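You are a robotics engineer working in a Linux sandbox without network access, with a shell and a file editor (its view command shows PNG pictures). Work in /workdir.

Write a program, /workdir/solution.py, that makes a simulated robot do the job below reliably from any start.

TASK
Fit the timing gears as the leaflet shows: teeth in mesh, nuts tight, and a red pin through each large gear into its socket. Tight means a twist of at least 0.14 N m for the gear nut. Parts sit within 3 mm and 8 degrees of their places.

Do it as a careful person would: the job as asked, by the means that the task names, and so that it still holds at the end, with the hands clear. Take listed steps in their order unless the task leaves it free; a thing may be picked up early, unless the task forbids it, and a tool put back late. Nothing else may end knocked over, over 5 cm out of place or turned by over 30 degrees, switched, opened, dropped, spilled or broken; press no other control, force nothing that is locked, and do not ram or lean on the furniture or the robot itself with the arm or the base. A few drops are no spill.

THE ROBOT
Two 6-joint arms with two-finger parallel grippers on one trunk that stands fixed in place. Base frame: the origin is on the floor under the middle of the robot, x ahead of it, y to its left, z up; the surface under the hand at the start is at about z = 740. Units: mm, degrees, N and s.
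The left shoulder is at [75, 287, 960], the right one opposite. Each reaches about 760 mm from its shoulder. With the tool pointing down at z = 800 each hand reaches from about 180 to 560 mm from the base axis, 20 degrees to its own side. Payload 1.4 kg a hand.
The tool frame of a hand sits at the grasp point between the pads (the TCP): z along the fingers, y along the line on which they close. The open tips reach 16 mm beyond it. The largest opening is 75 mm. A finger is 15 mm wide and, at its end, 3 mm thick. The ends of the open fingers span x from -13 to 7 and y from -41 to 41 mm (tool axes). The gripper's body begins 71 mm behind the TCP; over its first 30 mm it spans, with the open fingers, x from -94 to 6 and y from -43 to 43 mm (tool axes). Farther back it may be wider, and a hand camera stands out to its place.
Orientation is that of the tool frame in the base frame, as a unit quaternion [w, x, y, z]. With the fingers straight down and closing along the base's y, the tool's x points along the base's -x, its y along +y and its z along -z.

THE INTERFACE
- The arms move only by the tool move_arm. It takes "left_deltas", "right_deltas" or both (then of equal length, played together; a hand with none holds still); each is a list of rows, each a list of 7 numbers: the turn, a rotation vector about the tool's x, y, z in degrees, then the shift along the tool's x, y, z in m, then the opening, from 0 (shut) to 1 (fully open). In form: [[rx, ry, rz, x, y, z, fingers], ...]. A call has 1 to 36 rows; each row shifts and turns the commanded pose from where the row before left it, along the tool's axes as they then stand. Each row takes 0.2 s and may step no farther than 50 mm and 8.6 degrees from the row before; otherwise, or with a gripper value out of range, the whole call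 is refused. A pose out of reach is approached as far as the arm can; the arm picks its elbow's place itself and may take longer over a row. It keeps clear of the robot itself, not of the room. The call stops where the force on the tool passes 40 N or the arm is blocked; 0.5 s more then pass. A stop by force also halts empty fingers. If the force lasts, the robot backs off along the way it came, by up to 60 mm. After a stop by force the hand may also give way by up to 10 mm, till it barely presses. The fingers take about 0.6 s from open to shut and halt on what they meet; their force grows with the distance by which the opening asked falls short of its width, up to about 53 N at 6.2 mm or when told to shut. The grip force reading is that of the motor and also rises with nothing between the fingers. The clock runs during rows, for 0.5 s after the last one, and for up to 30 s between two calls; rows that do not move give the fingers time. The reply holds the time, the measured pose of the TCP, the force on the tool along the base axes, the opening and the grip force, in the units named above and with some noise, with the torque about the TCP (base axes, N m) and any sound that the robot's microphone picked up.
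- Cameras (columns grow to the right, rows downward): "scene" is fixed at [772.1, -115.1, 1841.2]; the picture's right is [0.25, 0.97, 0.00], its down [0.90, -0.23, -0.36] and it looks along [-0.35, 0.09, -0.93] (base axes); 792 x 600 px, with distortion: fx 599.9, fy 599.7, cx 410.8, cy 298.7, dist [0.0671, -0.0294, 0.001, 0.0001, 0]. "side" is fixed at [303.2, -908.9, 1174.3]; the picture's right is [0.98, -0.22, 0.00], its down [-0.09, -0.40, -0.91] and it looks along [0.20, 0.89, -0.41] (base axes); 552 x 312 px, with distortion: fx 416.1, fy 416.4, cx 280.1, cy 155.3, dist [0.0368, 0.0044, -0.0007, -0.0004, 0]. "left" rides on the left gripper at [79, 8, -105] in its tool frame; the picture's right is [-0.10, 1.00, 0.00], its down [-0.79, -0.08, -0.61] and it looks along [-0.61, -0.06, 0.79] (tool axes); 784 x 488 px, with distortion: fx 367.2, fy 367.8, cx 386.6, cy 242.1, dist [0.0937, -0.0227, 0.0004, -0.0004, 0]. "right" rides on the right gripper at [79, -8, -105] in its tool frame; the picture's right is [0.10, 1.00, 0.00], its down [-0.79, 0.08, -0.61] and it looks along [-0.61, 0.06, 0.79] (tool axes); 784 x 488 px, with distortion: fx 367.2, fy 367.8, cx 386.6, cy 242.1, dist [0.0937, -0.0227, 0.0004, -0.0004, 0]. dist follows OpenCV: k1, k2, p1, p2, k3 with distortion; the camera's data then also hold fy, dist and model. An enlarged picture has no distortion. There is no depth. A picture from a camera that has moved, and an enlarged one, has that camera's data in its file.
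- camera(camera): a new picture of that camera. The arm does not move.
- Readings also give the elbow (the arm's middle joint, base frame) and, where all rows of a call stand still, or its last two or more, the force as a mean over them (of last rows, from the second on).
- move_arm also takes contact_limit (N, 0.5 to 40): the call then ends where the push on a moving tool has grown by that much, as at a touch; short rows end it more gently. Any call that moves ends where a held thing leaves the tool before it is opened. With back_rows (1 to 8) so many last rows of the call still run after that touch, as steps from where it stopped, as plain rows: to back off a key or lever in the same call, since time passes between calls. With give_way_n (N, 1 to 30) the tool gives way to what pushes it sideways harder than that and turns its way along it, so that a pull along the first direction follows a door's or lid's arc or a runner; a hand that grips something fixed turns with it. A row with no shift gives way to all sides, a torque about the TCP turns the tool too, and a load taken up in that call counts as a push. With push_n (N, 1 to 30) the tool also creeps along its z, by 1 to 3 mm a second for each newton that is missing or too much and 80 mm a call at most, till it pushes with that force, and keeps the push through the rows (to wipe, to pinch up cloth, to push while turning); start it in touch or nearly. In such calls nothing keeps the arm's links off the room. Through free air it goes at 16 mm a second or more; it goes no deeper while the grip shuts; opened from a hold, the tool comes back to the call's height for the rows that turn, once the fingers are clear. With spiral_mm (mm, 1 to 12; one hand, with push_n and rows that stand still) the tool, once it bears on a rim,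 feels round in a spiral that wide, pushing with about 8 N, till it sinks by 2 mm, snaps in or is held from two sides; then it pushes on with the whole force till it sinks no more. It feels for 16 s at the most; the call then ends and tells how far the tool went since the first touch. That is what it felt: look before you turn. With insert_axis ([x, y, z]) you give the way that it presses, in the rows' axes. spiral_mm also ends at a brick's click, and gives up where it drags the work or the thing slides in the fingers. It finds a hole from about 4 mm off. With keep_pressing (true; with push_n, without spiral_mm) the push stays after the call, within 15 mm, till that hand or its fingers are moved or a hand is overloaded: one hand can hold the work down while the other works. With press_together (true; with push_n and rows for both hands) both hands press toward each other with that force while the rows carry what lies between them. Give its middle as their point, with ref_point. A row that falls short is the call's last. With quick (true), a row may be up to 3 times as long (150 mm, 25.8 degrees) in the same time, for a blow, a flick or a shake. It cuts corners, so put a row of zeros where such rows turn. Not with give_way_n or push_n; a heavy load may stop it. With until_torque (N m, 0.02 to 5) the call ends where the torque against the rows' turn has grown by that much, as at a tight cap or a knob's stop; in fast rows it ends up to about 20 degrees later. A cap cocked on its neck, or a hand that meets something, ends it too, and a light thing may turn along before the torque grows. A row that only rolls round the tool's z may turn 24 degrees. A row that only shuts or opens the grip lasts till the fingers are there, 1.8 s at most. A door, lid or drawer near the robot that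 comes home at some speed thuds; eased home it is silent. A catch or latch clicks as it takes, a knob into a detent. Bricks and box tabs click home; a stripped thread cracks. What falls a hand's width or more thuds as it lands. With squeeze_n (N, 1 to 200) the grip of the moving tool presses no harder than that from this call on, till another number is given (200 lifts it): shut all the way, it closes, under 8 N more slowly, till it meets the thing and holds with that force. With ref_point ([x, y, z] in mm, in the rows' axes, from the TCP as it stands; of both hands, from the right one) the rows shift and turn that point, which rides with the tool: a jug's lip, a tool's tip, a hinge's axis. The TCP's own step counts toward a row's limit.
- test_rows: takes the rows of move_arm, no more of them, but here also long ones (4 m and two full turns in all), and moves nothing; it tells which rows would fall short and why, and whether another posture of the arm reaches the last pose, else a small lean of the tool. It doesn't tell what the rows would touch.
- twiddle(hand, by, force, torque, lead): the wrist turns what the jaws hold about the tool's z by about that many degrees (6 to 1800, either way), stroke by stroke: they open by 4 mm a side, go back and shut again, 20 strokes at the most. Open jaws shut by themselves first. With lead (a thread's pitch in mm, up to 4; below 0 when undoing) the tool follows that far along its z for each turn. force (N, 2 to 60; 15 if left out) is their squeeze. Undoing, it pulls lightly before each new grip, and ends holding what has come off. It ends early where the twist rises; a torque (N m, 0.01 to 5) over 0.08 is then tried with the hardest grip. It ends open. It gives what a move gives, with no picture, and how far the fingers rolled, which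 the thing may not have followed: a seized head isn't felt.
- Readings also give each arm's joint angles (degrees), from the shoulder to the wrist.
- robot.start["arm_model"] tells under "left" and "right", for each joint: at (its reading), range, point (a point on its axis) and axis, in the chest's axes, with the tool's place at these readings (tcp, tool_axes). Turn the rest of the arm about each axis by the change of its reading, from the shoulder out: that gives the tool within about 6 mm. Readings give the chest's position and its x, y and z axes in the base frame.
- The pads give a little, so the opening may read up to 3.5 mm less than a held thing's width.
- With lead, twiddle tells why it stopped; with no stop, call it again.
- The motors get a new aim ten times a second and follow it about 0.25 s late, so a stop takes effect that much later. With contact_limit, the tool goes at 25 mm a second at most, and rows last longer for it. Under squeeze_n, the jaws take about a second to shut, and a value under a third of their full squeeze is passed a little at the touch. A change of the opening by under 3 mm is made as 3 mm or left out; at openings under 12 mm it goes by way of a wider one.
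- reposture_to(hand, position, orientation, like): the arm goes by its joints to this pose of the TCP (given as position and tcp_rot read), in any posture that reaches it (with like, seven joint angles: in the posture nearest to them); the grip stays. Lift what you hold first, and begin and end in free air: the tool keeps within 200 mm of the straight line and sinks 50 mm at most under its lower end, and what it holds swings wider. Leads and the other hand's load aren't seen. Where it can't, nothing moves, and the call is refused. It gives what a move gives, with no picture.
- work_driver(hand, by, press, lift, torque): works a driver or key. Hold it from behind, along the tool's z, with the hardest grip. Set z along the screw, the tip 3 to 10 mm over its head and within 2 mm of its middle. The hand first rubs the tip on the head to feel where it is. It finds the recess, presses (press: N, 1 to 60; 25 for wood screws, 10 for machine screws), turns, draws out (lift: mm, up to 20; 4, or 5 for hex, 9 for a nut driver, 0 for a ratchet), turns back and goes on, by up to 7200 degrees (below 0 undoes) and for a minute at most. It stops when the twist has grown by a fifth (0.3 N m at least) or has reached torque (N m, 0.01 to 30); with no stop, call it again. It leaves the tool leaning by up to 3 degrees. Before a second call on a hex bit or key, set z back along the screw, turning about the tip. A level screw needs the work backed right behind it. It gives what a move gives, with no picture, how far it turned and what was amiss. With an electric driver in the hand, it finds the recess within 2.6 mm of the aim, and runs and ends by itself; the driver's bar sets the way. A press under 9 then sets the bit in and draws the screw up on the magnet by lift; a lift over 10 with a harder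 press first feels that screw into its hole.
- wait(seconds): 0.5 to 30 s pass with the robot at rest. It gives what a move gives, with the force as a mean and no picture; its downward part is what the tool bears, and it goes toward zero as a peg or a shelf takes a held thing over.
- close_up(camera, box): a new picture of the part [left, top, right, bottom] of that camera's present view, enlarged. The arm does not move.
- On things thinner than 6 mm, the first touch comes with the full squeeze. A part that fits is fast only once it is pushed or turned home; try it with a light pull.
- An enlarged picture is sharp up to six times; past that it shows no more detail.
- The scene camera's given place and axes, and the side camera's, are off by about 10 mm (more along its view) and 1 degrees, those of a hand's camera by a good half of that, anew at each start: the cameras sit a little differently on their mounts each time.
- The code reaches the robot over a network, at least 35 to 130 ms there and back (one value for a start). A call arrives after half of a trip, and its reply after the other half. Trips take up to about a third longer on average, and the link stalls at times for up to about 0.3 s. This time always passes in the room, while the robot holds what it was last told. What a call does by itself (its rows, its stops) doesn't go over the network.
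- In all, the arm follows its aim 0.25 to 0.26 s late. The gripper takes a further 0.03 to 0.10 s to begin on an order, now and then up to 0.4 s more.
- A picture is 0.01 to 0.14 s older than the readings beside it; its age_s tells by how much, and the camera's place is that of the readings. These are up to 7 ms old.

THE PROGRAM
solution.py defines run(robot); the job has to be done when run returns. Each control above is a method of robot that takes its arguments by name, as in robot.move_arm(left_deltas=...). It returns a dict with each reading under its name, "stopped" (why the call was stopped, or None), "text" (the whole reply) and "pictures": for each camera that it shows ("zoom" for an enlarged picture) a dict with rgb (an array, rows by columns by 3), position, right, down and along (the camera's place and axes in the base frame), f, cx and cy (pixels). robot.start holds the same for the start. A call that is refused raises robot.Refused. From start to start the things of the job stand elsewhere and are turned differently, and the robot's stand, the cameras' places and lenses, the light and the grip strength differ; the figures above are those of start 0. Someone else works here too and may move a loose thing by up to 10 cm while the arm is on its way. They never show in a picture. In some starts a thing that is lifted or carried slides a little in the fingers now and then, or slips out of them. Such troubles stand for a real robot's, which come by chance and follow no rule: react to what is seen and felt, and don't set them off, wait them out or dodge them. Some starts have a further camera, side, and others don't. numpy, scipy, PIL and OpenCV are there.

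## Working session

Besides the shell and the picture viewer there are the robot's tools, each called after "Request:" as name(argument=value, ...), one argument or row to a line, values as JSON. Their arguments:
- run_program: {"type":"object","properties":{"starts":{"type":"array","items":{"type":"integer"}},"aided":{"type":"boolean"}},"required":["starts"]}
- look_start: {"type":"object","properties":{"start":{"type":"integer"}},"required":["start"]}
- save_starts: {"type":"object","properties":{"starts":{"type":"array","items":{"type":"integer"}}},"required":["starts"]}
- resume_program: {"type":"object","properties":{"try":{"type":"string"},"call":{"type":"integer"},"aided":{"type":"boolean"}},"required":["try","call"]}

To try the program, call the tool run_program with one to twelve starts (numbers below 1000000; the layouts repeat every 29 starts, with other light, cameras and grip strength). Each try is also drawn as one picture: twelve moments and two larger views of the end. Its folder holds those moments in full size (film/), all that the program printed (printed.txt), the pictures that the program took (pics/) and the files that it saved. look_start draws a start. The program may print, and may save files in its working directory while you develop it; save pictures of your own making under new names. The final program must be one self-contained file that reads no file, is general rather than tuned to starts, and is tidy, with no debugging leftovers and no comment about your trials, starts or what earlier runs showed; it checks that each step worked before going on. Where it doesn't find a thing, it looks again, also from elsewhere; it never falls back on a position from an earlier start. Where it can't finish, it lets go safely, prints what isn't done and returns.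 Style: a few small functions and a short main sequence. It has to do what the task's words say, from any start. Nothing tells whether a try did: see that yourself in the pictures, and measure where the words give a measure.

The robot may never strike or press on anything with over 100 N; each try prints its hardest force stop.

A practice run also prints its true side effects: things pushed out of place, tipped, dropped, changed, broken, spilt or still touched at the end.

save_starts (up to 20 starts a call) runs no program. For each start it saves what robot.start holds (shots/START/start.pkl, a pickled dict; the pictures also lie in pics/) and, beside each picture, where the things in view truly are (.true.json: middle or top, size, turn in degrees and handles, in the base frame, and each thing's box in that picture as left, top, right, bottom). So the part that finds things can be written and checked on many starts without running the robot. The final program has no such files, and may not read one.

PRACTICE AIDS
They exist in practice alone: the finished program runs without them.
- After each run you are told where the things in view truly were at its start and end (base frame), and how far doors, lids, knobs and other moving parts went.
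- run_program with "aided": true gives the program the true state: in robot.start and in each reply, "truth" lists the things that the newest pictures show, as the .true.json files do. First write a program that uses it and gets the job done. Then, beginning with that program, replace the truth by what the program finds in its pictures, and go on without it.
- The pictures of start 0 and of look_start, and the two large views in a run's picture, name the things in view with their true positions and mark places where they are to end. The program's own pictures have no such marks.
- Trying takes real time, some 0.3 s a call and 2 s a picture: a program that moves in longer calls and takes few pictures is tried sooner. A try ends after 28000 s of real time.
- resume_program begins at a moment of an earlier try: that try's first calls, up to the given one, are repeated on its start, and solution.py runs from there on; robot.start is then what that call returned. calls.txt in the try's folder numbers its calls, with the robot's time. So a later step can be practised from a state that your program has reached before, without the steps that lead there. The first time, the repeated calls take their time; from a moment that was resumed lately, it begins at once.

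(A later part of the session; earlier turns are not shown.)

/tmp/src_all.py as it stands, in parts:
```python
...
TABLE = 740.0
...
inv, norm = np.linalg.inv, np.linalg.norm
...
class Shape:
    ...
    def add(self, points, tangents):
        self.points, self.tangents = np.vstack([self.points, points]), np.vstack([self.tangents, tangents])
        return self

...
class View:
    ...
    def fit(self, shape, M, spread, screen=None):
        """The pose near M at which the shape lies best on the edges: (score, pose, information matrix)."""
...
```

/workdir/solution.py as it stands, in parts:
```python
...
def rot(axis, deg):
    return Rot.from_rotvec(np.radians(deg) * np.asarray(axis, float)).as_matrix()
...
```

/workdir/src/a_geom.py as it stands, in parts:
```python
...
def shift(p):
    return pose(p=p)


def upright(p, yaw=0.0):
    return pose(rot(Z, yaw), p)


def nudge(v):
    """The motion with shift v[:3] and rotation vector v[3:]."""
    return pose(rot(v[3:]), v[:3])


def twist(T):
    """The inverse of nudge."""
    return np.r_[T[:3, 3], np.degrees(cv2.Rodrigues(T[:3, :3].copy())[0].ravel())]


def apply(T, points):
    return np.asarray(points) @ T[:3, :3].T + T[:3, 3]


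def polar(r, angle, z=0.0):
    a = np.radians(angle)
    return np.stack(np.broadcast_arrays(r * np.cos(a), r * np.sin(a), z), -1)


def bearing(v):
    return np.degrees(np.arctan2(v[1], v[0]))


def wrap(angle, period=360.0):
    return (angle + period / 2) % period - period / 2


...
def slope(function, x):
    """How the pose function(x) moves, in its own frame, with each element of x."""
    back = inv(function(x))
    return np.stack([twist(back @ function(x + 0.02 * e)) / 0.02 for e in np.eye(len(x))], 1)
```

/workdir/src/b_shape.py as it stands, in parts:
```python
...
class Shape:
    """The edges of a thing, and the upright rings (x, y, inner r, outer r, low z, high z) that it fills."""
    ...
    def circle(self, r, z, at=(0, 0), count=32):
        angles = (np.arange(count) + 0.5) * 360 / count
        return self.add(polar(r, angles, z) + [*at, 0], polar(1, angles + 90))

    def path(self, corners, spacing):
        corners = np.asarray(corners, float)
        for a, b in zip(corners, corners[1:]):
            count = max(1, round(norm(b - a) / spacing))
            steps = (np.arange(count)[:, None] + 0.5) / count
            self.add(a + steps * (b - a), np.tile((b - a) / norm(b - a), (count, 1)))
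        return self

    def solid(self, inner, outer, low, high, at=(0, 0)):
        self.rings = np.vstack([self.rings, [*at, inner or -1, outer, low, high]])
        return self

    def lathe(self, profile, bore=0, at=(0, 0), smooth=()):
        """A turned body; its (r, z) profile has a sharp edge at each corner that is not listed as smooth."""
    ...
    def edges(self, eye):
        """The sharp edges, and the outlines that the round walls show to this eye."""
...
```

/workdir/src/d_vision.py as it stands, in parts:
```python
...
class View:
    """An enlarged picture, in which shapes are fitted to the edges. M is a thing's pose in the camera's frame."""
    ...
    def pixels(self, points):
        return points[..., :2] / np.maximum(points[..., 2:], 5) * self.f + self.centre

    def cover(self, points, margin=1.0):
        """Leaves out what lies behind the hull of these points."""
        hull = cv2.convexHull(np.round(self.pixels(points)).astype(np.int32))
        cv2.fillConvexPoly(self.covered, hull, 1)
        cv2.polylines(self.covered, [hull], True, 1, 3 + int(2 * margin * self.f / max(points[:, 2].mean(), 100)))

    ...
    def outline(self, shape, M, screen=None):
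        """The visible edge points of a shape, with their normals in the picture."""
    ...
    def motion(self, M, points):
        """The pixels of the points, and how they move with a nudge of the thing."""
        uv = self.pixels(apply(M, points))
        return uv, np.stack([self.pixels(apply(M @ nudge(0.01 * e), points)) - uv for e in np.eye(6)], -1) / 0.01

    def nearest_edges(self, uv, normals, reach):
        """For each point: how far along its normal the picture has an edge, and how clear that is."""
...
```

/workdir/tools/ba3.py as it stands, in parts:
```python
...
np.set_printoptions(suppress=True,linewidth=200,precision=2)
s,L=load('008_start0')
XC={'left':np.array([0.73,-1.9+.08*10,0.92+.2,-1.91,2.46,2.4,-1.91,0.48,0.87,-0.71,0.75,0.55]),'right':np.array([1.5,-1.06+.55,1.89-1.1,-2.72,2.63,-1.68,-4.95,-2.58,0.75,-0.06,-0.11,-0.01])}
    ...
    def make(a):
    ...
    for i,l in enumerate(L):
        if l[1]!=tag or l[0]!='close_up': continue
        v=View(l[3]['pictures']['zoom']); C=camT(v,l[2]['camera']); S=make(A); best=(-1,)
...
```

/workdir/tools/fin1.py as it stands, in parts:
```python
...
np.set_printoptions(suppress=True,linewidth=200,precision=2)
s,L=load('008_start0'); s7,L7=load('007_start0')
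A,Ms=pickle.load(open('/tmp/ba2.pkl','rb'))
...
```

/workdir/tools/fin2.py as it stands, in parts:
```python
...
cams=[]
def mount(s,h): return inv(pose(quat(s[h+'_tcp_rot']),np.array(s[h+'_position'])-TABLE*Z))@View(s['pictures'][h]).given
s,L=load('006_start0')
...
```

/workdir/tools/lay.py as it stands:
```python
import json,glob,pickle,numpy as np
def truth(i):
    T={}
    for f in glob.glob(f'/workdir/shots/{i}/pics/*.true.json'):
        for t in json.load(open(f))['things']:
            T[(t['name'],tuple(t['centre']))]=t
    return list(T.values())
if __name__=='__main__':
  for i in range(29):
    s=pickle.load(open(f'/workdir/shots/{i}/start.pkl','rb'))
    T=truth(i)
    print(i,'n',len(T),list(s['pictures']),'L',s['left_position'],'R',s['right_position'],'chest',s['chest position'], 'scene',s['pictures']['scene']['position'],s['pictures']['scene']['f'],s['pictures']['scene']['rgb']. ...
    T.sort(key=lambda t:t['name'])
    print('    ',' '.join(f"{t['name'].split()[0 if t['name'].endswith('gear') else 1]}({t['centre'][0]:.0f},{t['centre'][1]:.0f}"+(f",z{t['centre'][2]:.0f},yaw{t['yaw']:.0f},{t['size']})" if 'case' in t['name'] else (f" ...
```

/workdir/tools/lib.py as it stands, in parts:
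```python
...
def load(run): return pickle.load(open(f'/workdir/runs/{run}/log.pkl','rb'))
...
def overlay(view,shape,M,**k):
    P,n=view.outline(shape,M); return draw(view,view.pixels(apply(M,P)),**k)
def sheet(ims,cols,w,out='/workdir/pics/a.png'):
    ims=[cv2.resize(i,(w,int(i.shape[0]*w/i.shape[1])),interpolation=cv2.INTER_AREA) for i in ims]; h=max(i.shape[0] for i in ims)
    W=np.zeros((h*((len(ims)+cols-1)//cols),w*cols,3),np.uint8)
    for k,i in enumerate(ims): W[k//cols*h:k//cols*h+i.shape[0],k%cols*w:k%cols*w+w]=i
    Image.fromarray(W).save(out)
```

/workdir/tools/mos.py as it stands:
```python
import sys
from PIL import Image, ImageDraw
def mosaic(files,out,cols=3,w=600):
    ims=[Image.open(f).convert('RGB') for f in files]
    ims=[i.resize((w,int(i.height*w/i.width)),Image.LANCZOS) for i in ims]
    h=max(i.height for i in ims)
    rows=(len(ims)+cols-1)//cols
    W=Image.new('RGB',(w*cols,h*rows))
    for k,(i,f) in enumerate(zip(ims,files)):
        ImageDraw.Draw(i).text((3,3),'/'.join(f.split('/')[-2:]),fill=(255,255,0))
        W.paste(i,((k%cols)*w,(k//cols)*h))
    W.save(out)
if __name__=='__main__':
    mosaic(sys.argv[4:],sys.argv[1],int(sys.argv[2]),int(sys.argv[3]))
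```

```bash
cd /workdir/tools && cat > rim.py <<'E'
from lib import *
A0=dict(cx=-55.65,gx=26.15,gy=71.89,sx=36.9,sy=96.53,sx2=34.06,sy2=97.58,zf=8.1,rb0=15.9,rb1=14.4,zb=17.6,rs=8.9,zs0=40.2,rs1=7.5,zs1=42.1,rt=4.9,rtip=3.95,rso=7.8,zso=16.3,rsi=4.1,rl=7,zl=17.1,rli=3.1,r1=59,r2=38,zr=16.3,i1=54.5,i2=32,j1=0.,ztip=62.,zt=60.5)
for k,(x,y) in enumerate([(-96.97,-6.84),(-25.72,105.24),(26.98,134.68),(65.86,120.46),(87.0,-84.87),(47.64,-130.92),(-12.06,-120.89)]): A0['lx%d'%k]=x;A0['ly%d'%k]=y
def case(a):
    S=Shape()
    for at in [(0,0),(a['cx'],0),(a['gx'],a['gy']),(a['gx'],-a['gy'])]:
        S.lathe([(a['rb0'],a['zf']),(a['rb1'],a['zb']),(a['rs'],a['zb']),(a['rs'],a['zs0']),(a['rs1'],a['zs1']),(a['rt'],a['zs1']),(a['rt'],a['zt']),(a['rtip'],a['ztip'])],at=at,smooth=(5,6))
    for at in [(a['sx'],a['sy']),(a['sx2'],-a['sy2'])]:
        S.lathe([(a['rso'],a['zf']),(a['rso'],a['zso'])],4.1,at).circle(a['rsi'],a['zso'],at)
    for k in range(7):
        at=a['lx%d'%k],a['ly%d'%k]; S.circle(a['rl'],a['zl'],at,16).circle(a['rli'],a['zl']-0.8,at,12)
    half=np.vstack([polar(a['r1'],np.arange(10,131,20),a['zr'])+[a['gx'],a['gy'],0],polar(a['r2'],np.array([150,170]),a['zr'])+[a['cx'],0,0]])
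    ring=np.vstack([half,half[::-1]*[1,-1,1],half[:1]])
    for p,q in zip(ring,ring[1:]):
        n=40 if norm(p-q)>50 else 5; t=(np.arange(n)[:,None]+.5)/n; S.add(p+t*(q-p),np.tile((q-p)/norm(q-p),(n,1)))
    return S
def bundle(make,A,items,reaches,fixed=(),psig=3.0,rsig=3):
    keys=[k for k in A if k not in fixed]; A=dict(A)
    for reach in reaches:
        S=make(A); Ss=[make({**A,k:A[k]+0.01}) for k in keys]
        H=np.eye(len(keys))/psig**2; g=np.zeros(len(keys)); st=[]
        for it in items:
            v,M=it[:2]; eye=inv(M)[:3,3]; P0,_=S.edges(eye); P,n=v.outline(S,M)
            ok=np.isin(P0@[1,np.pi,np.e],P@[1,np.pi,np.e])
            uv,J=v.motion(M,P); d,w=v.nearest_edges(uv,n,reach); W=w/(1+(d/(0.4*reach))**2); Jp=(J*n[...,None]).sum(1)
            Js=np.stack([((v.pixels(apply(M,s.edges(eye)[0][ok]))-uv)*n).sum(1)/0.01 for s in Ss],1)
            Hpp=Jp.T@(Jp*W[:,None])+np.diag([.01]*3+[1/rsig**2]*3); Hps=Jp.T@(Js*W[:,None]); gp=Jp.T@(W*d)
            K=inv(Hpp); H+=Js.T@(Js*W[:,None])-Hps.T@K@Hps; g+=Js.T@(W*d)-Hps.T@K@gp
            st.append((K,Hps,gp,np.mean(w*(abs(d)<0.9))))
        x=np.linalg.solve(H,g)
        for k,dx in zip(keys,x): A[k]+=dx
        for it,(K,Hps,gp,_) in zip(items,st): it[1]=it[1]@nudge(K@(gp-Hps@x))
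    print('inliers',np.round([s[-1] for s in st],2))
    return A
def rough(v):
    g=cv2.morphologyEx((v.rgb.max(2)<75).astype(np.uint8),cv2.MORPH_OPEN,np.ones((5,5)))
    n,lab=cv2.connectedComponents(g); v.covered=cv2.dilate(np.isin(lab,[l for l in np.unique(lab[-1]) if l]).astype(np.uint8),np.ones((13,13)))
if __name__=='__main__':
    s,L=load('007_start0'); items=[]
    for i,M in pickle.load(open('ba2.pkl','rb'))[1]:
        v=View(L[i][3]['pictures']['zoom'])
        if L[i][1]=='v': rough(v)
        items.append([v,M])
    A=bundle(case,A0,items,[6]*3+[4]*4+[3]*3+[2]*3,fixed=('gy','i1','i2','j1'))
    print({k:round(float(x),2) for k,x in A.items()})
    sheet([overlay(v,case(A),M) for v,M in (items[3],items[23])],2,1000,'/workdir/pics/b.png')
    s,L=load('008_start0')
    for l in L:
        if l[1]=='scene' and l[0]=='close_up':
            v=View(l[3]['pictures']['zoom']); M=inv(v.given)@shift([480,50,0]); G=slope(lambda x:nudge(x)@M,np.zeros(6))
            t=time.time(); sc,F,I=v.fit(case(A),M,G@np.diag([10**2]*3+[.7**2]*3)@G.T); print(sc,twist(v.given@F),time.time()-t); break
E
time python3 rim.py; cd ..; python3 tools/mos.py pics/c.png 1 1600 pics/a.png pics/b.png
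```

```text
inliers [0.84 0.82 0.88 0.84 0.85 0.83 0.8  0.85 0.83 0.85 0.82 0.84 0.82 0.83 0.81 0.77 0.79 0.78 0.81 0.37 0.38 0.81 0.75 0.84 0.78]
{'cx': -55.65, 'gx': 26.11, 'gy': 71.89, 'sx': 36.95, 'sy': 96.56, 'sx2': 34.11, 'sy2': 97.59, 'zf': 7.56, 'rb0': 15.9, 'rb1': 14.42, 'zb': 17.02, 'rs': 8.88, 'zs0': 39.55, 'rs1': 7.48, 'zs1': 41.48, 'rt': 4.89, 'rtip': 3.95, 'rso': 7.82, 'zso': 15.62, 'rsi': 4.12, 'rl': 7.0, 'zl': 16.42, 'rli': 3.11, 'r1': 59.17, 'r2': 38.0, 'zr': 16.01, 'i1': 54.5, 'i2': 32.0, 'j1': 0.0, 'ztip': 61.39, 'zt': 60.5, 'lx0': -96.97, 'ly0': -6.87, 'lx1': -25.7, 'ly1': 105.29, 'lx2': 27.05, 'ly2': 134.76, 'lx3': 65.95, 'ly3': 120.55, 'lx4': 87.12, 'ly4': -84.86, 'lx5': 47.71, 'ly5': -130.96, 'lx6': -12.01, 'ly6': -120.92}
0.8496055833984056 [509.4   22.89 -13.73  -0.51  -1.09   0.5 ] 0.0693047046661377
real	0m16.670s
user	0m30.138s
sys	0m0.503s
```

View /workdir/pics/c.png

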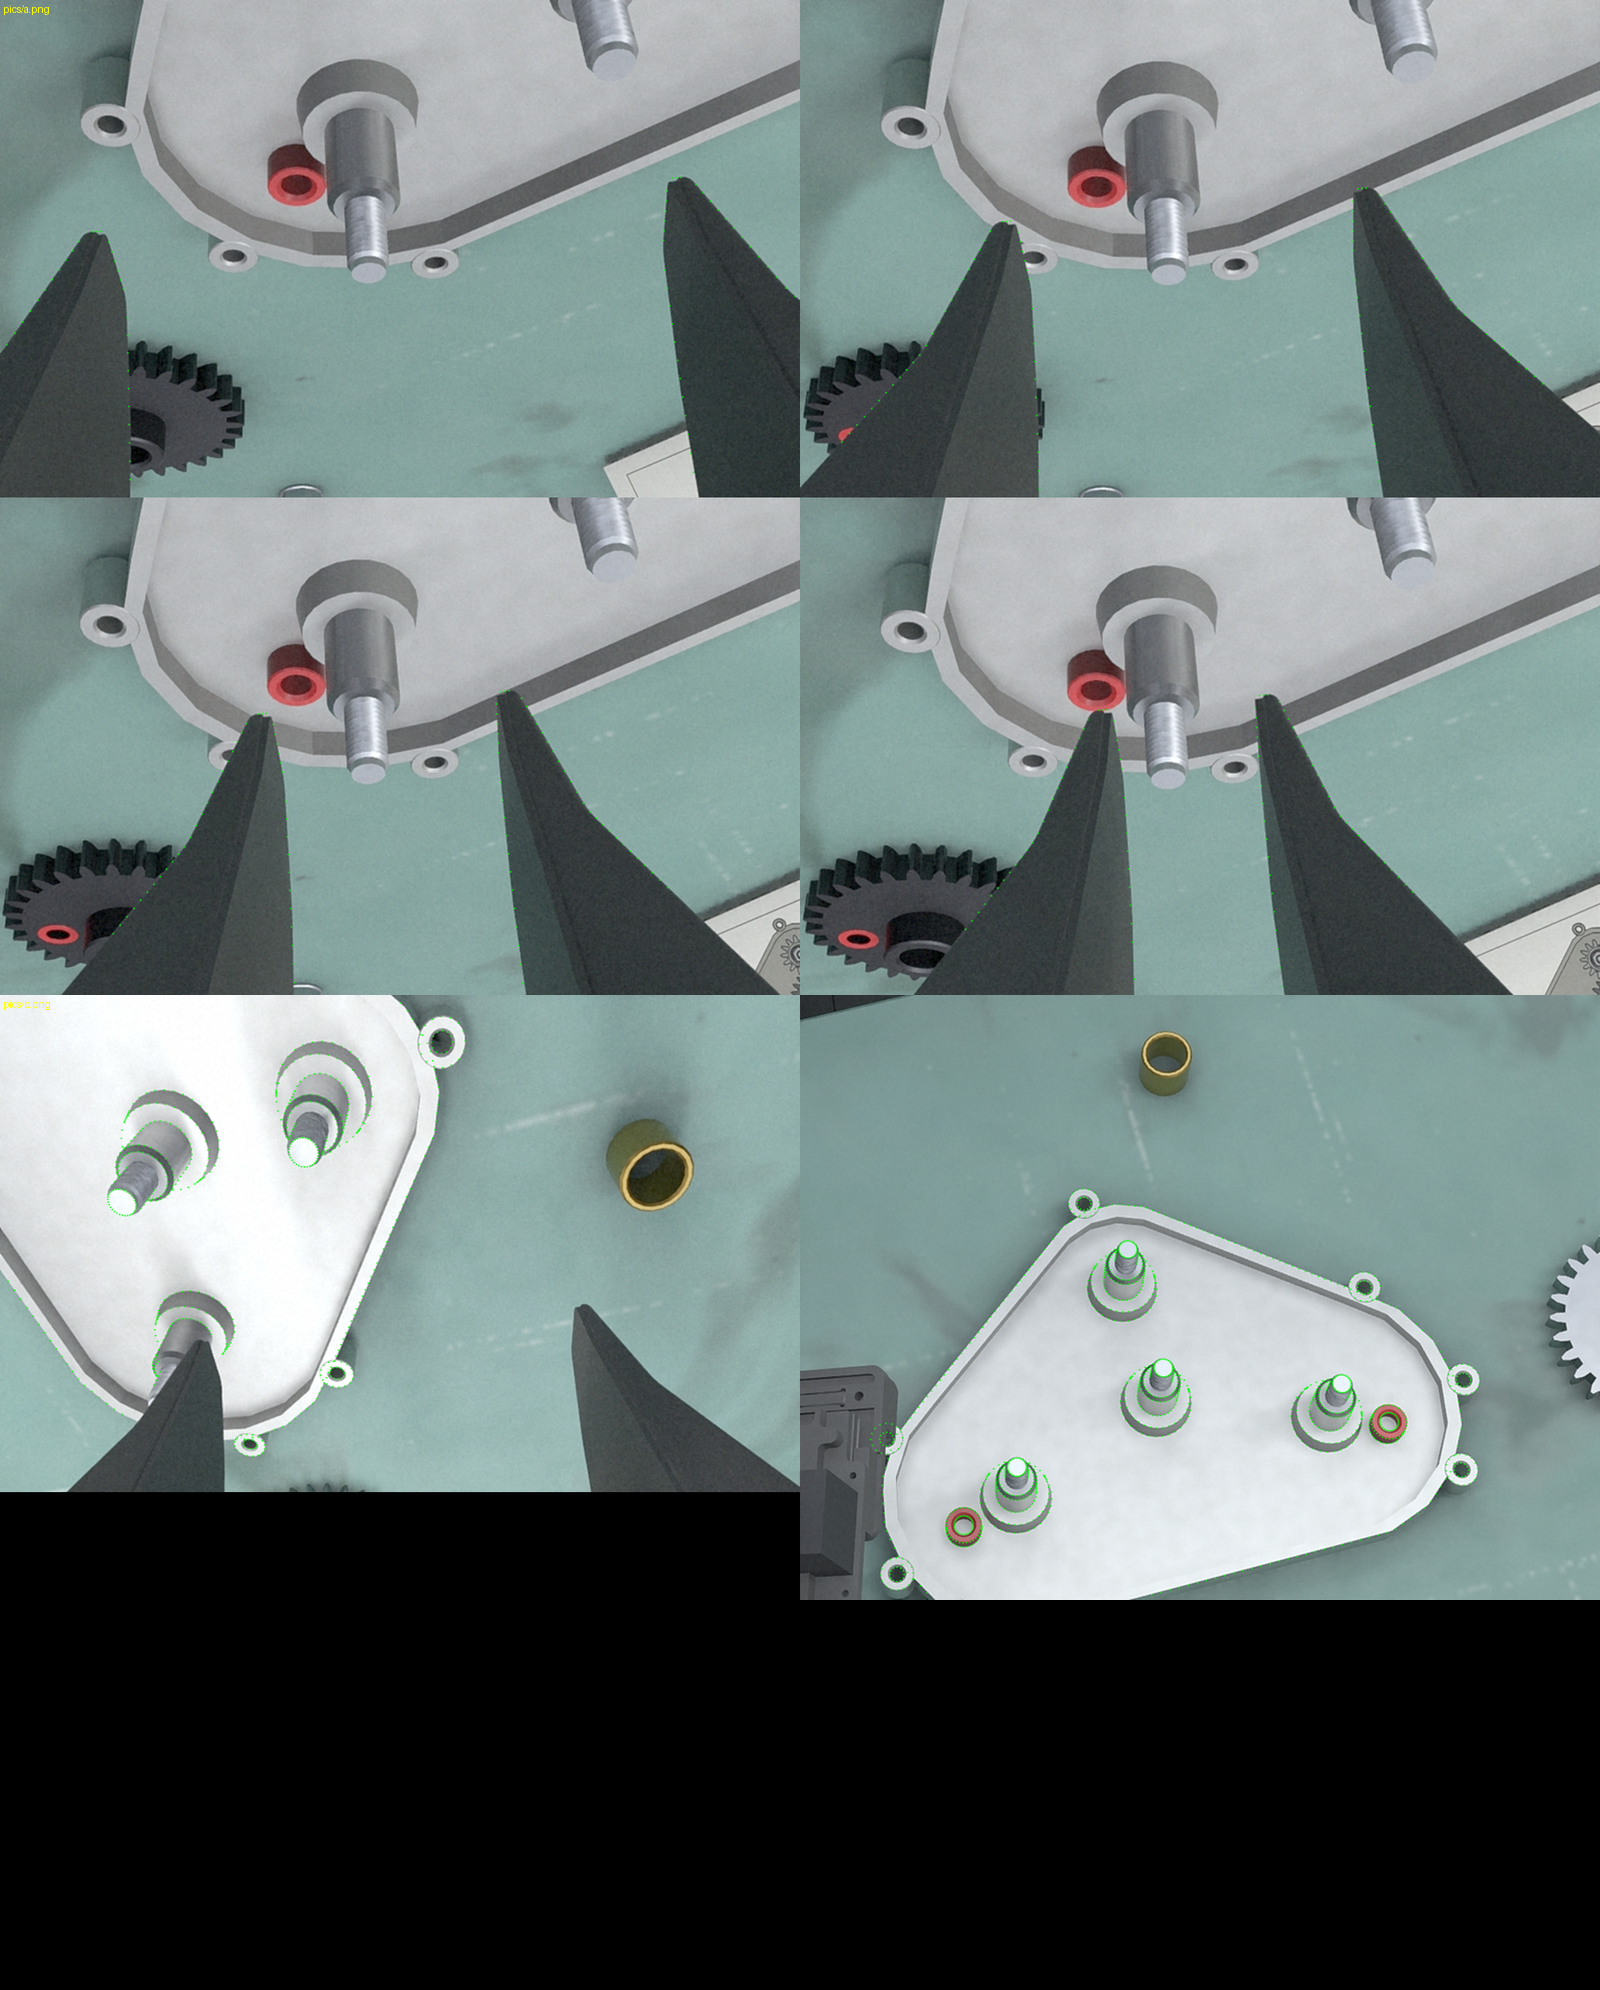

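```bash
cd /workdir/src && cat > c_parts.py <<'E'


# ---------------------------------------------------------------- the case, the parts and the hand

STUDS = {'crank': (-55.6, 0), 'idler': (0, 0), 'cam': (26.1, 71.9), 'pump': (26.1, -71.9)}
SOCKETS = {'cam': (36.95, 96.55), 'pump': (34.1, -97.6)}
LUGS = [(-97, -6.9), (-25.7, 105.3), (27, 134.8), (66, 120.5), (87.1, -84.9), (47.7, -131), (-12, -120.9)]
BOSS, SHOULDER, STUD_TIP = 17.6, 42.1, 62.0
FACE, HUB_TOP, PIN_CIRCLE = 11.0, 24.0, 27.0
TEETH = {'cam': 28, 'pump': 28, 'idler': 23, 'crank': 14}


def case_shape():
    shape = Shape()
    for at in STUDS.values():
        shape.lathe([(15.9, 8.1), (14.4, BOSS), (8.9, BOSS), (8.9, 40.2), (7.5, SHOULDER), (4.9, SHOULDER),
                     (4.9, 61), (3.95, STUD_TIP)], at=at, smooth=(5, 6))
    for at in SOCKETS.values():
        shape.lathe([(7.8, 8.1), (7.8, 16.2)], 4.1, at).circle(4.1, 16.2, at)
    for at in LUGS:
        shape.circle(7, 17, at, 16).circle(3.1, 16.2, at, 12).solid(4, 7, 0, 17, at)
    half = np.vstack([polar(59.2, np.arange(10, 131, 20), 16.6) + [*STUDS['cam'], 0],
                      polar(38, np.array([150, 170]), 16.6) + [*STUDS['crank'], 0]])
    return shape.path(np.vstack([half, half[::-1] * [1, -1, 1], half[:1]]), 3.5)


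def hub_shape(name):
    hub, bore = (17, 12.15) if name == 'idler' else (15, 9.15)
    shape = Shape().lathe([(hub, FACE), (hub, 23.15), (hub - 0.85, HUB_TOP)], bore)
    return shape.circle(bore + 1.2, HUB_TOP).circle(bore, 22.7)


def gear_shape(name):
    """A tooth, and the pin's hole if there is one, lie on the x axis."""
    shape, pitch = hub_shape(name), 1.5 * TEETH[name]
    radii = np.array([-3.9, 0, 3, 3, 0, -3.9]) + pitch
    tooth = np.degrees(np.array([-2.35, -2.1, -0.7, 0.7, 2.1, 2.35]) / radii)
    angles = (np.arange(TEETH[name])[:, None] * 360 / TEETH[name] + tooth).ravel()
    corners = polar(np.tile(radii, TEETH[name]), angles, FACE)
    shape.path(np.vstack([corners, corners[:1]]), 2.5).solid(9, pitch - 3.9, 0, FACE)
    if name in SOCKETS:
        shape.circle(7.5, FACE, (PIN_CIRCLE, 0)).circle(4.3, FACE, (PIN_CIRCLE, 0))
    return shape


def nut_shape():
    """A flat faces along the y axis."""
    shape = Shape().circle(10.1, 0.8).circle(5.05, 13).solid(5, 8.5, 0, 13)
    corners = polar(9.8, np.arange(7) * 60, 13)
    for corner in corners[:6]:
        shape.path([corner - 10 * Z, corner], 2.5)
    return shape.path(corners, 1.5)


class Kind:
    """A kind of part: its edges, its cylinders (radius, top), and its width and the fingertips' height in a grip."""

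    def __init__(self, shape, bulk, width, pinch, period=0.0, round_edges=None):
        self.shape, self.bulk, self.width, self.pinch = shape, bulk, width, pinch
        self.period, self.round_edges = period, round_edges or shape
        self.radius, self.height = np.max(bulk, 0)


def gear_kind(name):
    tip, hub = 1.5 * TEETH[name] + 3, 17 if name == 'idler' else 15
    return Kind(gear_shape(name), [(tip, FACE), (hub, HUB_TOP)], 2 * hub, 13.5, 360 / TEETH[name],
                hub_shape(name).solid(9, tip, 0, FACE))


CASE = case_shape()
KINDS = {name: gear_kind(name) for name in TEETH}
KINDS['bush'] = Kind(Shape().lathe([(12, 0.5), (12, 23.1), (11.2, 24)], 9.2).circle(10, 24), [(12, 24)], 24, 10)
KINDS['washer'] = Kind(Shape().lathe([(14, 0), (14, 3.8)], 6).circle(6.3, 3.8), [(14, 4)], 28, -2)
KINDS['nut'] = Kind(nut_shape(), [(10.2, 13)], 17, 4, 60, Shape().circle(10.1, 0.8).solid(5, 9.8, 0, 13))
KINDS['pin'] = Kind(Shape().lathe([(3.9, 0), (3.9, 25), (7, 25), (7, 50), (5.55, 52)], smooth=(1,)), [(7, 52)], 14, 38)

# A finger's cross-sections: z, rear x and thickness. Its front lies at FINGER_FRONT.
FINGER = [(16, -6.3, 3), (-11, -30, 7.6), (-26, -48, 13.6), (-42, -75, 21), (-60, -94, 29)]
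FINGER_FRONT = 5.1


def finger_outline(opening):
    shape = Shape()
    for side in (1, -1):
        pad = [(-27, 0.3, -8), (-7.3, 0, 15)], [(-5.3, 0, 16), (4.1, 0, 16)]
        back = [(FINGER_FRONT, thickness, z) for z, _, thickness in FINGER[:3]]
        for line in (*pad, back, [(FINGER_FRONT, 0.3, 16), (FINGER_FRONT, 2.2, 16)]):
            shape.path((np.array(line) + [0, opening / 2, 0]) * [1, side, 1], 1.0)
    return shape


def finger_blocks(opening):
    """The corners of the convex blocks that the two fingers are made of."""
    rims = np.array([[(FINGER_FRONT, 0, z), (FINGER_FRONT, thickness, z), (rear, 3, z), (rear, 0, z)]
                     for z, rear, thickness in FINGER]) + [0, opening / 2, 0]
    return [np.vstack(pair) * [1, side, 1] for side in (1, -1) for pair in zip(rims, rims[1:])]
E
cat > e_camera.py <<'E'


class Camera:
    """A camera whose true pose is learnt from what it sees: pose(x), for errors x with covariance P."""

    def __init__(self, robot, name):
        self.robot, self.name = robot, name
        picture = robot.start['pictures'][name]
        self.whole, self.barrel = View(picture), picture.get('dist', [0])[0]
        self.x, self.P = np.zeros(6), np.diag(np.square([8, 8, 14, 1, 1, 1.0]))

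    def pose(self, x=None):
        return self.whole.given @ nudge(self.x if x is None else x)

    def look(self, point, radius):
        """An enlarged picture of the ball of this radius around a point."""
        seen, size = apply(inv(self.pose()), point), self.whole.size
        ray = seen[:2] / max(seen[2], 20)
        middle = self.whole.centre + self.whole.f * ray * (1 + self.barrel * min(ray @ ray, 1))
        half = size / 2 * np.clip(2 * radius * self.whole.f * (1 + ray @ ray) / max(norm(seen), 20) / size[1], 1 / 6, 1)
        middle = np.clip(middle, half, size - half)
        box = [float(v) for v in (*(middle - half), *(middle + half))]
        return View(self.robot.close_up(camera=self.name, box=box)['pictures']['zoom'])

    def locate(self, view, shape, T, sigma, turns=(0,), screen=None, eye=None, enough=0.45):
        """Fits a shape that is expected at T, give or take sigma: (score, pose). A good fit calibrates the camera."""
        eye, count = eye or self.pose, len(self.x)
        start, P = np.r_[self.x, np.zeros(6)], block_diag(self.P, np.diag(np.square(sigma)))
        fits = []
        for turn in turns:
            def place(x, guess=T @ upright((0, 0, 0), turn)):
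                return inv(eye(x[:count])) @ guess @ nudge(x[count:])
            G = slope(place, start)
            fits.append((*view.fit(shape, place(start), G @ P @ G.T + 1e-4 * np.eye(6), screen), place))
        score, found, information, place = max(fits, key=lambda fit: fit[0])
        information = information @ inv(np.eye(6) + np.diag(np.square([0.1] * 3 + [0.05] * 3)) @ information)
        x = start
        for _ in range(2):
            G = slope(place, x)
            gain = P @ G.T @ information @ inv(np.eye(6) + G @ P @ G.T @ information)
            x = start + gain @ (twist(inv(place(x)) @ found) + G @ (x - start))
        if score >= enough:
            P = P - gain @ G @ P
            self.x, self.P = x[:count], (P + P.T)[:count, :count] / 2
        return score, eye(x[:count]) @ place(x)
E
cat > f_arm.py <<'E'


# ---------------------------------------------------------------- the arms

LINKS = [(0, 0, 0), (20, 0, 0), (0, 0, 264), (-60, 0, 245), (0, 0, 74.1), (0, 0, 0)]
TOOL = np.array([44, 0, 166.2])
LIMITS = np.array([[-148, -88, 2, -88, 2, -118], [173, 118, 175, 88, 178, 118]], float)
FRICTION = np.array([0.15, 0.25, 0.25, 0.35, 0.3, 0.25])

# What is learnt of an arm: where its base is; each joint's zero, sag, play and passing error; its camera's mount.
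BASE, ZERO, SAG, PLAY, PASSING, MOUNT = slice(0, 3), *(slice(k, k + 6) for k in range(3, 33, 6))
PASSING_SIGMA = np.array([0.1, 0.06, 0.08, 0.12, 0.15, 0.15])
ARM_MEAN = np.r_[[0] * 9, 0, 0.05, 0.05, 0.1, 0.1, 0, 0.15, 0, 0, 0, 0.1, 0.1, [0] * 12]
ARM_SIGMA = np.r_[25, 25, 2, [2.2] * 6, 0.01, 0.08, 0.1, 0.3, 0.3, 0.3, 0.1, 0.03, 0.05, 0.05, 0.15, 0.15,
                  PASSING_SIGMA, 4, 4, 6, 0.4, 0.4, 0.4]


def tool_turn(yaw, pitch):
    """The fingers point down, tipped toward yaw by pitch, and close along a level line."""
    return rot(Z, yaw) @ rot(Y, 180 - pitch)


class Arm(Camera):
    """An arm and its camera. Poses are true ones in the world; q are the joint angles as the motors read them."""

    def __init__(self, robot, name):
        super().__init__(robot, name)
        self.side = 1 if name == 'left' else -1
        self.root = np.array([60, 300 * self.side, 960 - TABLE])
        self.axes = np.array([-self.side * Z, Y, Y, Y, -self.side * X, -self.side * Z])
        self.x, self.P = ARM_MEAN.copy(), np.diag(ARM_SIGMA ** 2)
        self.lean, self.droop, self.load = np.zeros(6), np.zeros(6), 0.0
        self.order = self.read(robot.start)
        self.q, self.opening = self.solve(self.order), self.width
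        self.mount = inv(self.order) @ self.whole.given
        self.terms = self.error_terms(self.q, self.lean)

    def chain(self, q):
        """The tool's pose, and each joint's place and axis."""
        R, p, joints = np.eye(3), self.root, []
        for link, axis, angle in zip(LINKS, self.axes, q - [0, 0, 0, 0, 90, 0]):
            p, R = p + R @ link, R @ rot(axis, angle)
            joints.append((p, R @ axis))
        return pose(R, p + R @ TOOL), np.array(joints)

    def solve(self, T):
        """The joint angles of the nominal arm for a tool pose; out of reach, the elbow's is below its limit."""
        wrist = T[:3, 3] - T[:3, :3] @ TOOL - self.root
        swing = bearing(wrist)
        R = rot(Z, -swing) @ T[:3, :3]
        pitch = np.arctan2(R[0, 2], R[2, 2]) % (2 * np.pi)
        r, z = norm(wrist[:2]) - 20 - 74.1 * np.sin(pitch), wrist[2] - 74.1 * np.cos(pitch)
        upper, fore = 264, np.hypot(245, 60)
        cosine = (r * r + z * z - upper ** 2 - fore ** 2) / (2 * upper * fore)
        bend = np.arccos(np.clip(cosine, -1, 1))
        shoulder = np.arctan2(r, z) - np.arctan2(fore * np.sin(bend), upper + fore * np.cos(bend))
        elbow = bend + np.arctan2(60, 245) if cosine < 1 else 0
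        side, roll = np.arcsin(np.clip(-R[1, 2], -1, 1)), np.arctan2(R[1, 0], R[1, 1])
        angles = np.degrees([shoulder, elbow, pitch - shoulder - elbow, -self.side * side, -self.side * roll])
        return np.r_[-self.side * swing, angles + [0, 0, 0, 90, 0]]

    def error_terms(self, q, lean):
        """The matrix that gives the joints' errors from x."""
        T, joints = self.chain(q)
        places = joints[:, 0]
        weights = [(1, 1.5, places[1:3].mean(0)), (2, 1.0, places[2:4].mean(0)), (3, 0.9, places[4]),
                   (5, 0.7, places[5] + 80 * T[:3, 2]), (5, self.load, T[:3, 3])]
        torques = np.zeros(6)
        for last, mass, at in weights:
            torques[:last + 1] += (np.cross(at - places, -9.81e-3 * mass * Z) * joints[:, 1]).sum(1)[:last + 1]
        terms = np.zeros((6, len(self.x)))
        terms[:, ZERO] = terms[:, PASSING] = np.eye(6)
        terms[:, SAG], terms[:, PLAY] = np.diag(torques), -np.diag(lean)
        return terms

    def tool(self, x=None):
        x = self.x if x is None else x
        return shift(x[BASE]) @ self.chain(self.q + self.terms @ x)[0]

    def eye(self, x=None):
        """The camera's pose in the tool's frame."""
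        return self.mount @ nudge((self.x if x is None else x)[MOUNT])

    def pose(self, x=None):
        return self.tool(x) @ self.eye(x)

    def readings_for(self, T):
        """The readings at which the tool, coming from where it is, is truly at T."""
        true = self.solve(shift(-self.x[BASE]) @ T)
        lean = np.clip(self.lean + (true - self.q - self.terms @ self.x) / 0.15, -1, 1)
        return true - self.error_terms(true, lean) @ self.x

    def read(self, reply):
        w, *xyz = reply[self.name + '_tcp_rot']
        self.width, self.force = reply[self.name + '_width'], np.array(reply[self.name + '_wrist_force'])
        self.torque = np.array(reply[self.name + '_ft_torque'])
        return pose(Rotation.from_quat([*xyz, w]).as_matrix(), np.array(reply[self.name + '_position']) - TABLE * Z)

    def moved(self, path):
        """Notes that the joints have gone along this path."""
        travel = 0
        for q in path:
            self.lean = np.clip(self.lean + (q - self.q) / 0.15, -1, 1)
            travel, self.q = travel + abs(q - self.q), q
        fade = np.ones(len(self.x))
        fade[PASSING] = np.exp(-travel / 10 - 0.3 * np.minimum(travel, 0.5))
        self.x, self.P = fade * self.x, np.outer(fade, fade) * self.P
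        self.P[PASSING, PASSING] += np.diag(PASSING_SIGMA ** 2 * (1 - fade[PASSING] ** 2))
        self.terms = self.error_terms(self.q, self.lean)

    def look(self, point, radius):
        view = super().look(point, radius)
        self.moved([self.solve(view.given @ inv(self.mount))])
        for block in finger_blocks(self.width):
            view.cover(apply(inv(self.eye()), block))
        view.cover(apply(inv(self.eye()), list(itertools.product((6, -94), (-70, 70), (-55, -75)))))
        return view

    def row(self, q):
        goal = self.chain(q)[0]
        step, self.order = twist(inv(self.order) @ goal), goal
        return [float(v) for v in (*step[3:], *step[:3] / 1000, self.opening / 75)]

    def rows(self, path, start=None):
        """Rows along a path of readings, with each joint aimed ahead by as much as friction holds it back."""
        rows, push, before = [], np.zeros(6), self.q if start is None else start
        for q in path:
            push, before = np.clip(push + (q - before) / 0.08, -1, 1), q
            rows.append(self.row(q + self.droop + FRICTION * push))
        return rows

    def rest(self, count):
        return [[0, 0, 0, 0, 0, 0, float(self.opening / 75)]] * count

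    def send(self, rows, path=(), **options):
        """Runs the rows; tells whether they ran to their end."""
        for first in range(0, len(rows), 36):
            reply = self.robot.move_arm(**{self.name + '_deltas': rows[first:first + 36]}, **options)
            reading = self.read(reply)
            cut_short = bool(reply['stopped']) or 'out of reach' in reply['text']
            if cut_short:
                break
        self.moved([*([] if cut_short else path[:-1]), self.solve(reading)])
        if cut_short or 'push_n' in options:
            self.order = self.chain(self.q + self.droop)[0]
        return not cut_short

    def follow(self, path, free=True, rest=0, **options):
        """Goes along a path of readings. In free air, what the joints fall short by is made up for from then on."""
        done = self.send(self.rows(path) + self.rest(rest), path, **options)
        if done and free:
            self.droop += 0.6 * (path[-1] - self.q)
        return done

    def sweep(self, start, goal, stride=40.0, turn=7.0):
        """A straight path in joint space, cut into rows."""
        poses = [self.chain(q)[0] for q in np.linspace(start, goal, 7)]
        steps = [twist(inv(a) @ b) for a, b in zip(poses, poses[1:])]
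        count = 6 * max(max(norm(step[:3]) / stride, norm(step[3:]) / turn) for step in steps)
        return list(np.linspace(start, goal, int(count) + 2)[1:])

    def line(self, start, goal, stride=15.0, turn=6.0):
        """A straight path of the tool, cut into rows."""
        spin, way = twist(inv(start) @ goal)[3:], goal[:3, 3] - start[:3, 3]
        count = int(max(norm(way) / stride, norm(spin) / turn)) + 1
        return [self.readings_for(pose(start[:3, :3] @ rot(spin, k / count), start[:3, 3] + way * k / count))
                for k in range(1, count + 1)]

    def go(self, T, stride=15.0, **options):
        return self.follow(self.line(self.tool(), T, stride), **options)

    def settle(self, T, within, tries=5):
        """Goes to T and corrects till the fingertips are that near it; half as near will do in height."""
        for _ in range(tries):
            if norm((apply(self.tool(), 12 * Z) - apply(T, 12 * Z)) * [1, 1, 0.5]) < within:
                return True
            self.go(T)
        return False

    def grip(self, opening, rest=3, **options):
        self.opening = opening
        self.send(self.rest(rest), **options)
E
cat > ../dev/rec.py <<'E'


import pickle, time
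LOG = []
class Rec:
    def __init__(s, robot): s.r = robot; s.start = robot.start; s.Refused = robot.Refused; s.tag = ''; s.n = 0
    def __getattr__(s, name):
        if name.startswith('__') or name == 'r': raise AttributeError(name)
        f = getattr(s.r, name)
        def g(**k):
            t = time.time(); r = f(**k); s.n += 1; s.last = r
            LOG.append((name, s.tag, k, {**r, 'pictures': {n: {a: b for a, b in p.items() if a != 'rgb'} for n, p in r.get('pictures', {}).items()}}, time.time() - t)); return r
        return g
    def __getstate__(s): return {}
def dump(robot):
    pickle.dump((robot.start, LOG), open('log.pkl', 'wb'))
np.set_printoptions(suppress=True, precision=2, linewidth=200)
def say(robot, *a): print('[%d t%.0f]' % (robot.n, next((l[3]['t'] for l in LOG[::-1] if 't' in l[3]), 0)), *a)
E
cat > ../dev/x1.py <<'E'


PARK = np.array([-70., -35, 105, 70, 90, 0])
def travel(arm, T, opening=None):
    if opening is not None: arm.opening = opening
    arm.follow(arm.sweep(arm.q, arm.readings_for(T)))
def aim(arm, point, yaw, pitch, dist):
    R = tool_turn(yaw, pitch); E = arm.eye()
    d = R @ (E[:3, :3] @ np.array([0, -0.27, 1])); d /= norm(d)
    return pose(R, np.asarray(point) - dist * d - R @ E[:3, 3])
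def calibrate(robot, arm, case):
    for w in (75, 30):
        if w != 75: arm.grip(w)
        v = arm.look(apply(arm.tool(), 5 * Z), 45); v.covered[:] = 0
        s, _ = arm.locate(v, finger_outline(arm.width), np.eye(4), [0.1] * 3 + [0.05] * 3, eye=arm.eye); say(robot, 'fingers', s, arm.x[MOUNT])
    c = case[:3, 3] + 20 * Z; az = bearing(c - arm.root)
    for dy, pitch, dist in [(0, 0, 290), (35, 15, 260), (-35, 15, 260), (0, 30, 240), (0, 5, 220)]:
        T = aim(arm, c, az + dy, pitch, dist); q = arm.readings_for(T)
        if (q < LIMITS[0] + 2).any() or (q > LIMITS[1] - 2).any() or q[2] < 25: say(robot, 'skip', q); continue
        travel(arm, T, 75)
        before = arm.tool()
        v = arm.look(c, 150); s, _ = arm.locate(v, CASE, case, [0.1] * 3 + [0.03] * 3)
        say(robot, 'case', round(s, 2), T[:3, 3], 'err', before[:3, 3] - T[:3, 3], 'innov', twist(inv(before) @ arm.tool()), 'droop', arm.droop)
    say(robot, arm.x)
def grasp(T, kind, yaw, pitch):
    R = tool_turn(yaw, pitch); s = np.sin(np.radians(pitch)); tip = np.array([3 * s, 0, 16])
    return pose(R, apply(T, Z * (kind.pinch + (5.1 - 3 * s) * abs(s))) - R @ tip)
def see_part(robot, arm, kind, T, sigma):
    v = arm.look(apply(T, Z * kind.height / 2), max(kind.radius, kind.height / 2) + 15)
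    turns = np.arange(3) * kind.period / 3 if sigma[5] > 2 else (0,)
    s, F = arm.locate(v, kind.shape, T, sigma, turns); say(robot, 'part', round(s, 2), twist(F), 'was', twist(T)); return F
def in_hand(robot, arm, kind, H, v=None, sig=(2, 1, 2, 1, 2, 1)):
    v = v or arm.look(apply(arm.tool() @ H, Z * kind.height / 2), max(kind.radius, kind.height / 2) + 12)
    s, F = arm.locate(v, kind.shape, H, np.r_[sig[:5], sig[5] if kind.period else 0.01], eye=arm.eye); say(robot, 'hand', round(s, 2), twist(inv(H) @ F), 'world', twist(arm.tool() @ F)); return F
def pick(robot, arm, kind, T, dyaw, pitch):
    yaw = bearing(T[:3, 3] - arm.root) + dyaw
    up = shift((70 - kind.pinch) * Z)
    travel(arm, shift(40 * Z) @ arm.tool() if arm.tool()[2, 3] < 90 else arm.tool())
    travel(arm, shift(20 * Z) @ up @ grasp(T, kind, yaw, pitch), kind.width + 20)
    T = see_part(robot, arm, kind, T, [4, 4, 0.2, 0.1, 0.1, 5 if kind.period else 0.01])
    if kind is KINDS['nut']: yaw += wrap(bearing(T[:3, 0]) - yaw, 60)
    G = grasp(T, kind, yaw, pitch)
    arm.settle(shift((kind.height - kind.pinch + 10) * Z) @ G, 2)
    T = see_part(robot, arm, kind, T, [2, 2, 0.2, 0.1, 0.1, 1 if kind.period else 0.01]); G = grasp(T, kind, yaw, pitch)
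    arm.go(G, 8); say(robot, 'down', arm.tool()[:3, 3] - G[:3, 3]); arm.settle(G, 1.2); say(robot, 'settled', arm.tool()[:3, 3] - G[:3, 3])
    arm.grip(0, 4); say(robot, 'gripped', arm.width, robot.last[arm.name + '_finger_force'], arm.tool()[:3, 3] - G[:3, 3], arm.force)
    H = inv(arm.tool()) @ T
    goal = shift((85 - T[2, 3]) * Z) @ arm.tool(); arm.go(goal); say(robot, 'lifted', arm.tool()[:3, 3] - goal[:3, 3], arm.force, arm.droop)
    return in_hand(robot, arm, kind, H)
def see_case(robot, arm, kind, H, case, shape, at):
    v = arm.look(apply(case, [*at, 45]), 70)
    H = in_hand(robot, arm, kind, H, v, (0.5, 0.5, 0.5, 0.5, 0.5, 0.5))
    for r, top in kind.bulk:
        v.cover(apply(inv(arm.eye()) @ H, np.vstack([polar(r, np.arange(0, 360, 15), z) for z in (0, top)])))
    before = arm.tool(); s, _ = arm.locate(v, shape, case, [0.1] * 3 + [0.03] * 3)
    say(robot, 'case', round(s, 2), 'innov', arm.tool()[:3, 3] - before[:3, 3], 'part', twist(inv(case @ shift([*at, 0])) @ arm.tool() @ H)); return H
def fit(robot, arm, kind, H, case, shape, at, yaw, heights):
    def W(z): return case @ upright([*at, z], yaw) @ inv(H)
    travel(arm, W(88))
    H = see_case(robot, arm, kind, H, case, shape, at)
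    for z, tol in heights:
        if tol:
            arm.go(W(z), 8); arm.settle(W(z), tol); H = see_case(robot, arm, kind, H, case, shape, at); arm.settle(W(z), tol)
        else:
            arm.follow(arm.line(arm.tool(), W(z), 3), free=False)
        say(robot, 'z', z, 'part', twist(inv(case @ upright([*at, 0], yaw)) @ arm.tool() @ H), 'F', arm.force, robot.last.get('stopped'))
    return see_case(robot, arm, kind, H, case, shape, at)
def release(robot, arm, kind):
    arm.grip(kind.width + 10); arm.go(shift((105 - arm.tool()[2, 3]) * Z) @ arm.tool())
def things(robot):
    out = {}
    for t in robot.start['truth']:
        n = t['name'].split(); n = n[0] if n[1] == 'gear' else n[1]
        out.setdefault(n, []).append(upright([*t['centre'][:2], t['foot_top_z'][0] - 740], t['yaw']))
    return out
def free_yaw(arm, case, at, H, dyaw=0):
    """part yaw at which the tool points along its bearing"""
    return bearing(apply(case, [*at, 0]) - arm.root) + dyaw - bearing(arm.tool()[:3, 1]) + 90 + bearing((arm.tool() @ H)[:3, 0])
def run(robot):
    robot = Rec(robot)
    try:
        P = things(robot); print({k: [twist(t)[[0, 1, 5]] for t in v] for k, v in P.items()})
        L, R = Arm(robot, 'left'), Arm(robot, 'right')
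        case = shift(P['case'][0][:3, 3] + [4.9, -1.9, 0])
        R.follow(R.sweep(R.q, PARK)); say(robot, R.tool()[:3, 3], R.q)
        calibrate(robot, L, case)
        k = KINDS['bush']; H = pick(robot, L, k, P['bush'][0], 0, 16)
        fit(robot, L, k, H, case, CASE, (0, 0), free_yaw(L, case, (0, 0), H), [(66, 1.5), (46, 0.8), (38, 0), (28, 0), (16, 0)]); release(robot, L, k)
        k = KINDS['cam']; H = pick(robot, L, k, P['cam'][0], 0, 16)
        fit(robot, L, k, H, case, CASE, STUDS['cam'], 66.3, [(66, 1.5), (46, 0.8), (38, 0), (28, 0), (16, 0)]); release(robot, L, k)
        pickle.dump((L, R), open('state.pkl', 'wb'))
    finally:
        dump(robot)
E
cat > ../tools/build.sh <<'E'
#!/bin/bash
# build.sh UPTO devfiles... : src files up to that letter + dev files
cd /workdir; u=$1; shift
(for f in src/*.py; do b=$(basename $f); [[ ! ${b:0:1} > $u ]] && cat $f; done; for f in "$@"; do cat dev/$f; done) > solution.py
python3 -c "import ast;ast.parse(open('/workdir/solution.py').read())"
E
cd .. && tools/build.sh f rec.py x1.py && cd tools && python3 - <<'E'
from lib import *
class R: start=pickle.load(open('/workdir/shots/0/start.pkl','rb'))
for h in('left','right'):
    a=Arm(R,h); print(a.q,R.start[h+'_joint angles'],a.chain(a.q)[0][:3,3],a.chain(np.array([-70., -35, 105, 70, 90, 0]))[1][:,0],a.chain(np.array([-70., -35, 105, 70, 90, 0]))[0][:3,3])
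    t=time.time(); [a.readings_for(a.tool()) for _ in range(100)]; print(time.time()-t, a.readings_for(a.tool()), np.diag(a.terms[:,SAG]))
E
```

```text
[42.2  13.55 81.69 84.75 90.32 41.97] [42.2, 13.6, 0.0, 81.6, 84.8, 90.3, 42.0] [262.1  78.3 273.6] [[ 60.   300.   220.  ]
 [ 66.84 318.79 220.  ]
 [ 15.05 176.5  436.26]
 [ 86.77 373.56 576.43]
 [103.06 418.32 519.67]
 [103.06 418.32 519.67]] [128.07 487.03 364.07]
0.035212039947509766 [42.2  13.54 81.69 84.76 90.32 41.97] [ 0.    7.17  5.14  0.   -0.    0.  ]
[15.09 12.02 96.31 71.64 89.89 15.2 ] [15.1, 12.1, 0.0, 96.3, 71.7, 89.9, 15.2] [ 331.2 -214.6  217.8] [[  60.   -300.    220.  ]
 [  66.84 -318.79  220.  ]
 [  15.05 -176.5   436.26]
 [  86.77 -373.56  576.43]
 [ 103.06 -418.32  519.67]
 [ 103.06 -418.32  519.67]] [ 128.07 -487.03  364.07]
0.03376293182373047 [15.09 12.02 96.32 71.64 89.89 15.2 ] [0.   6.99 5.18 0.   0.   0.  ]
```

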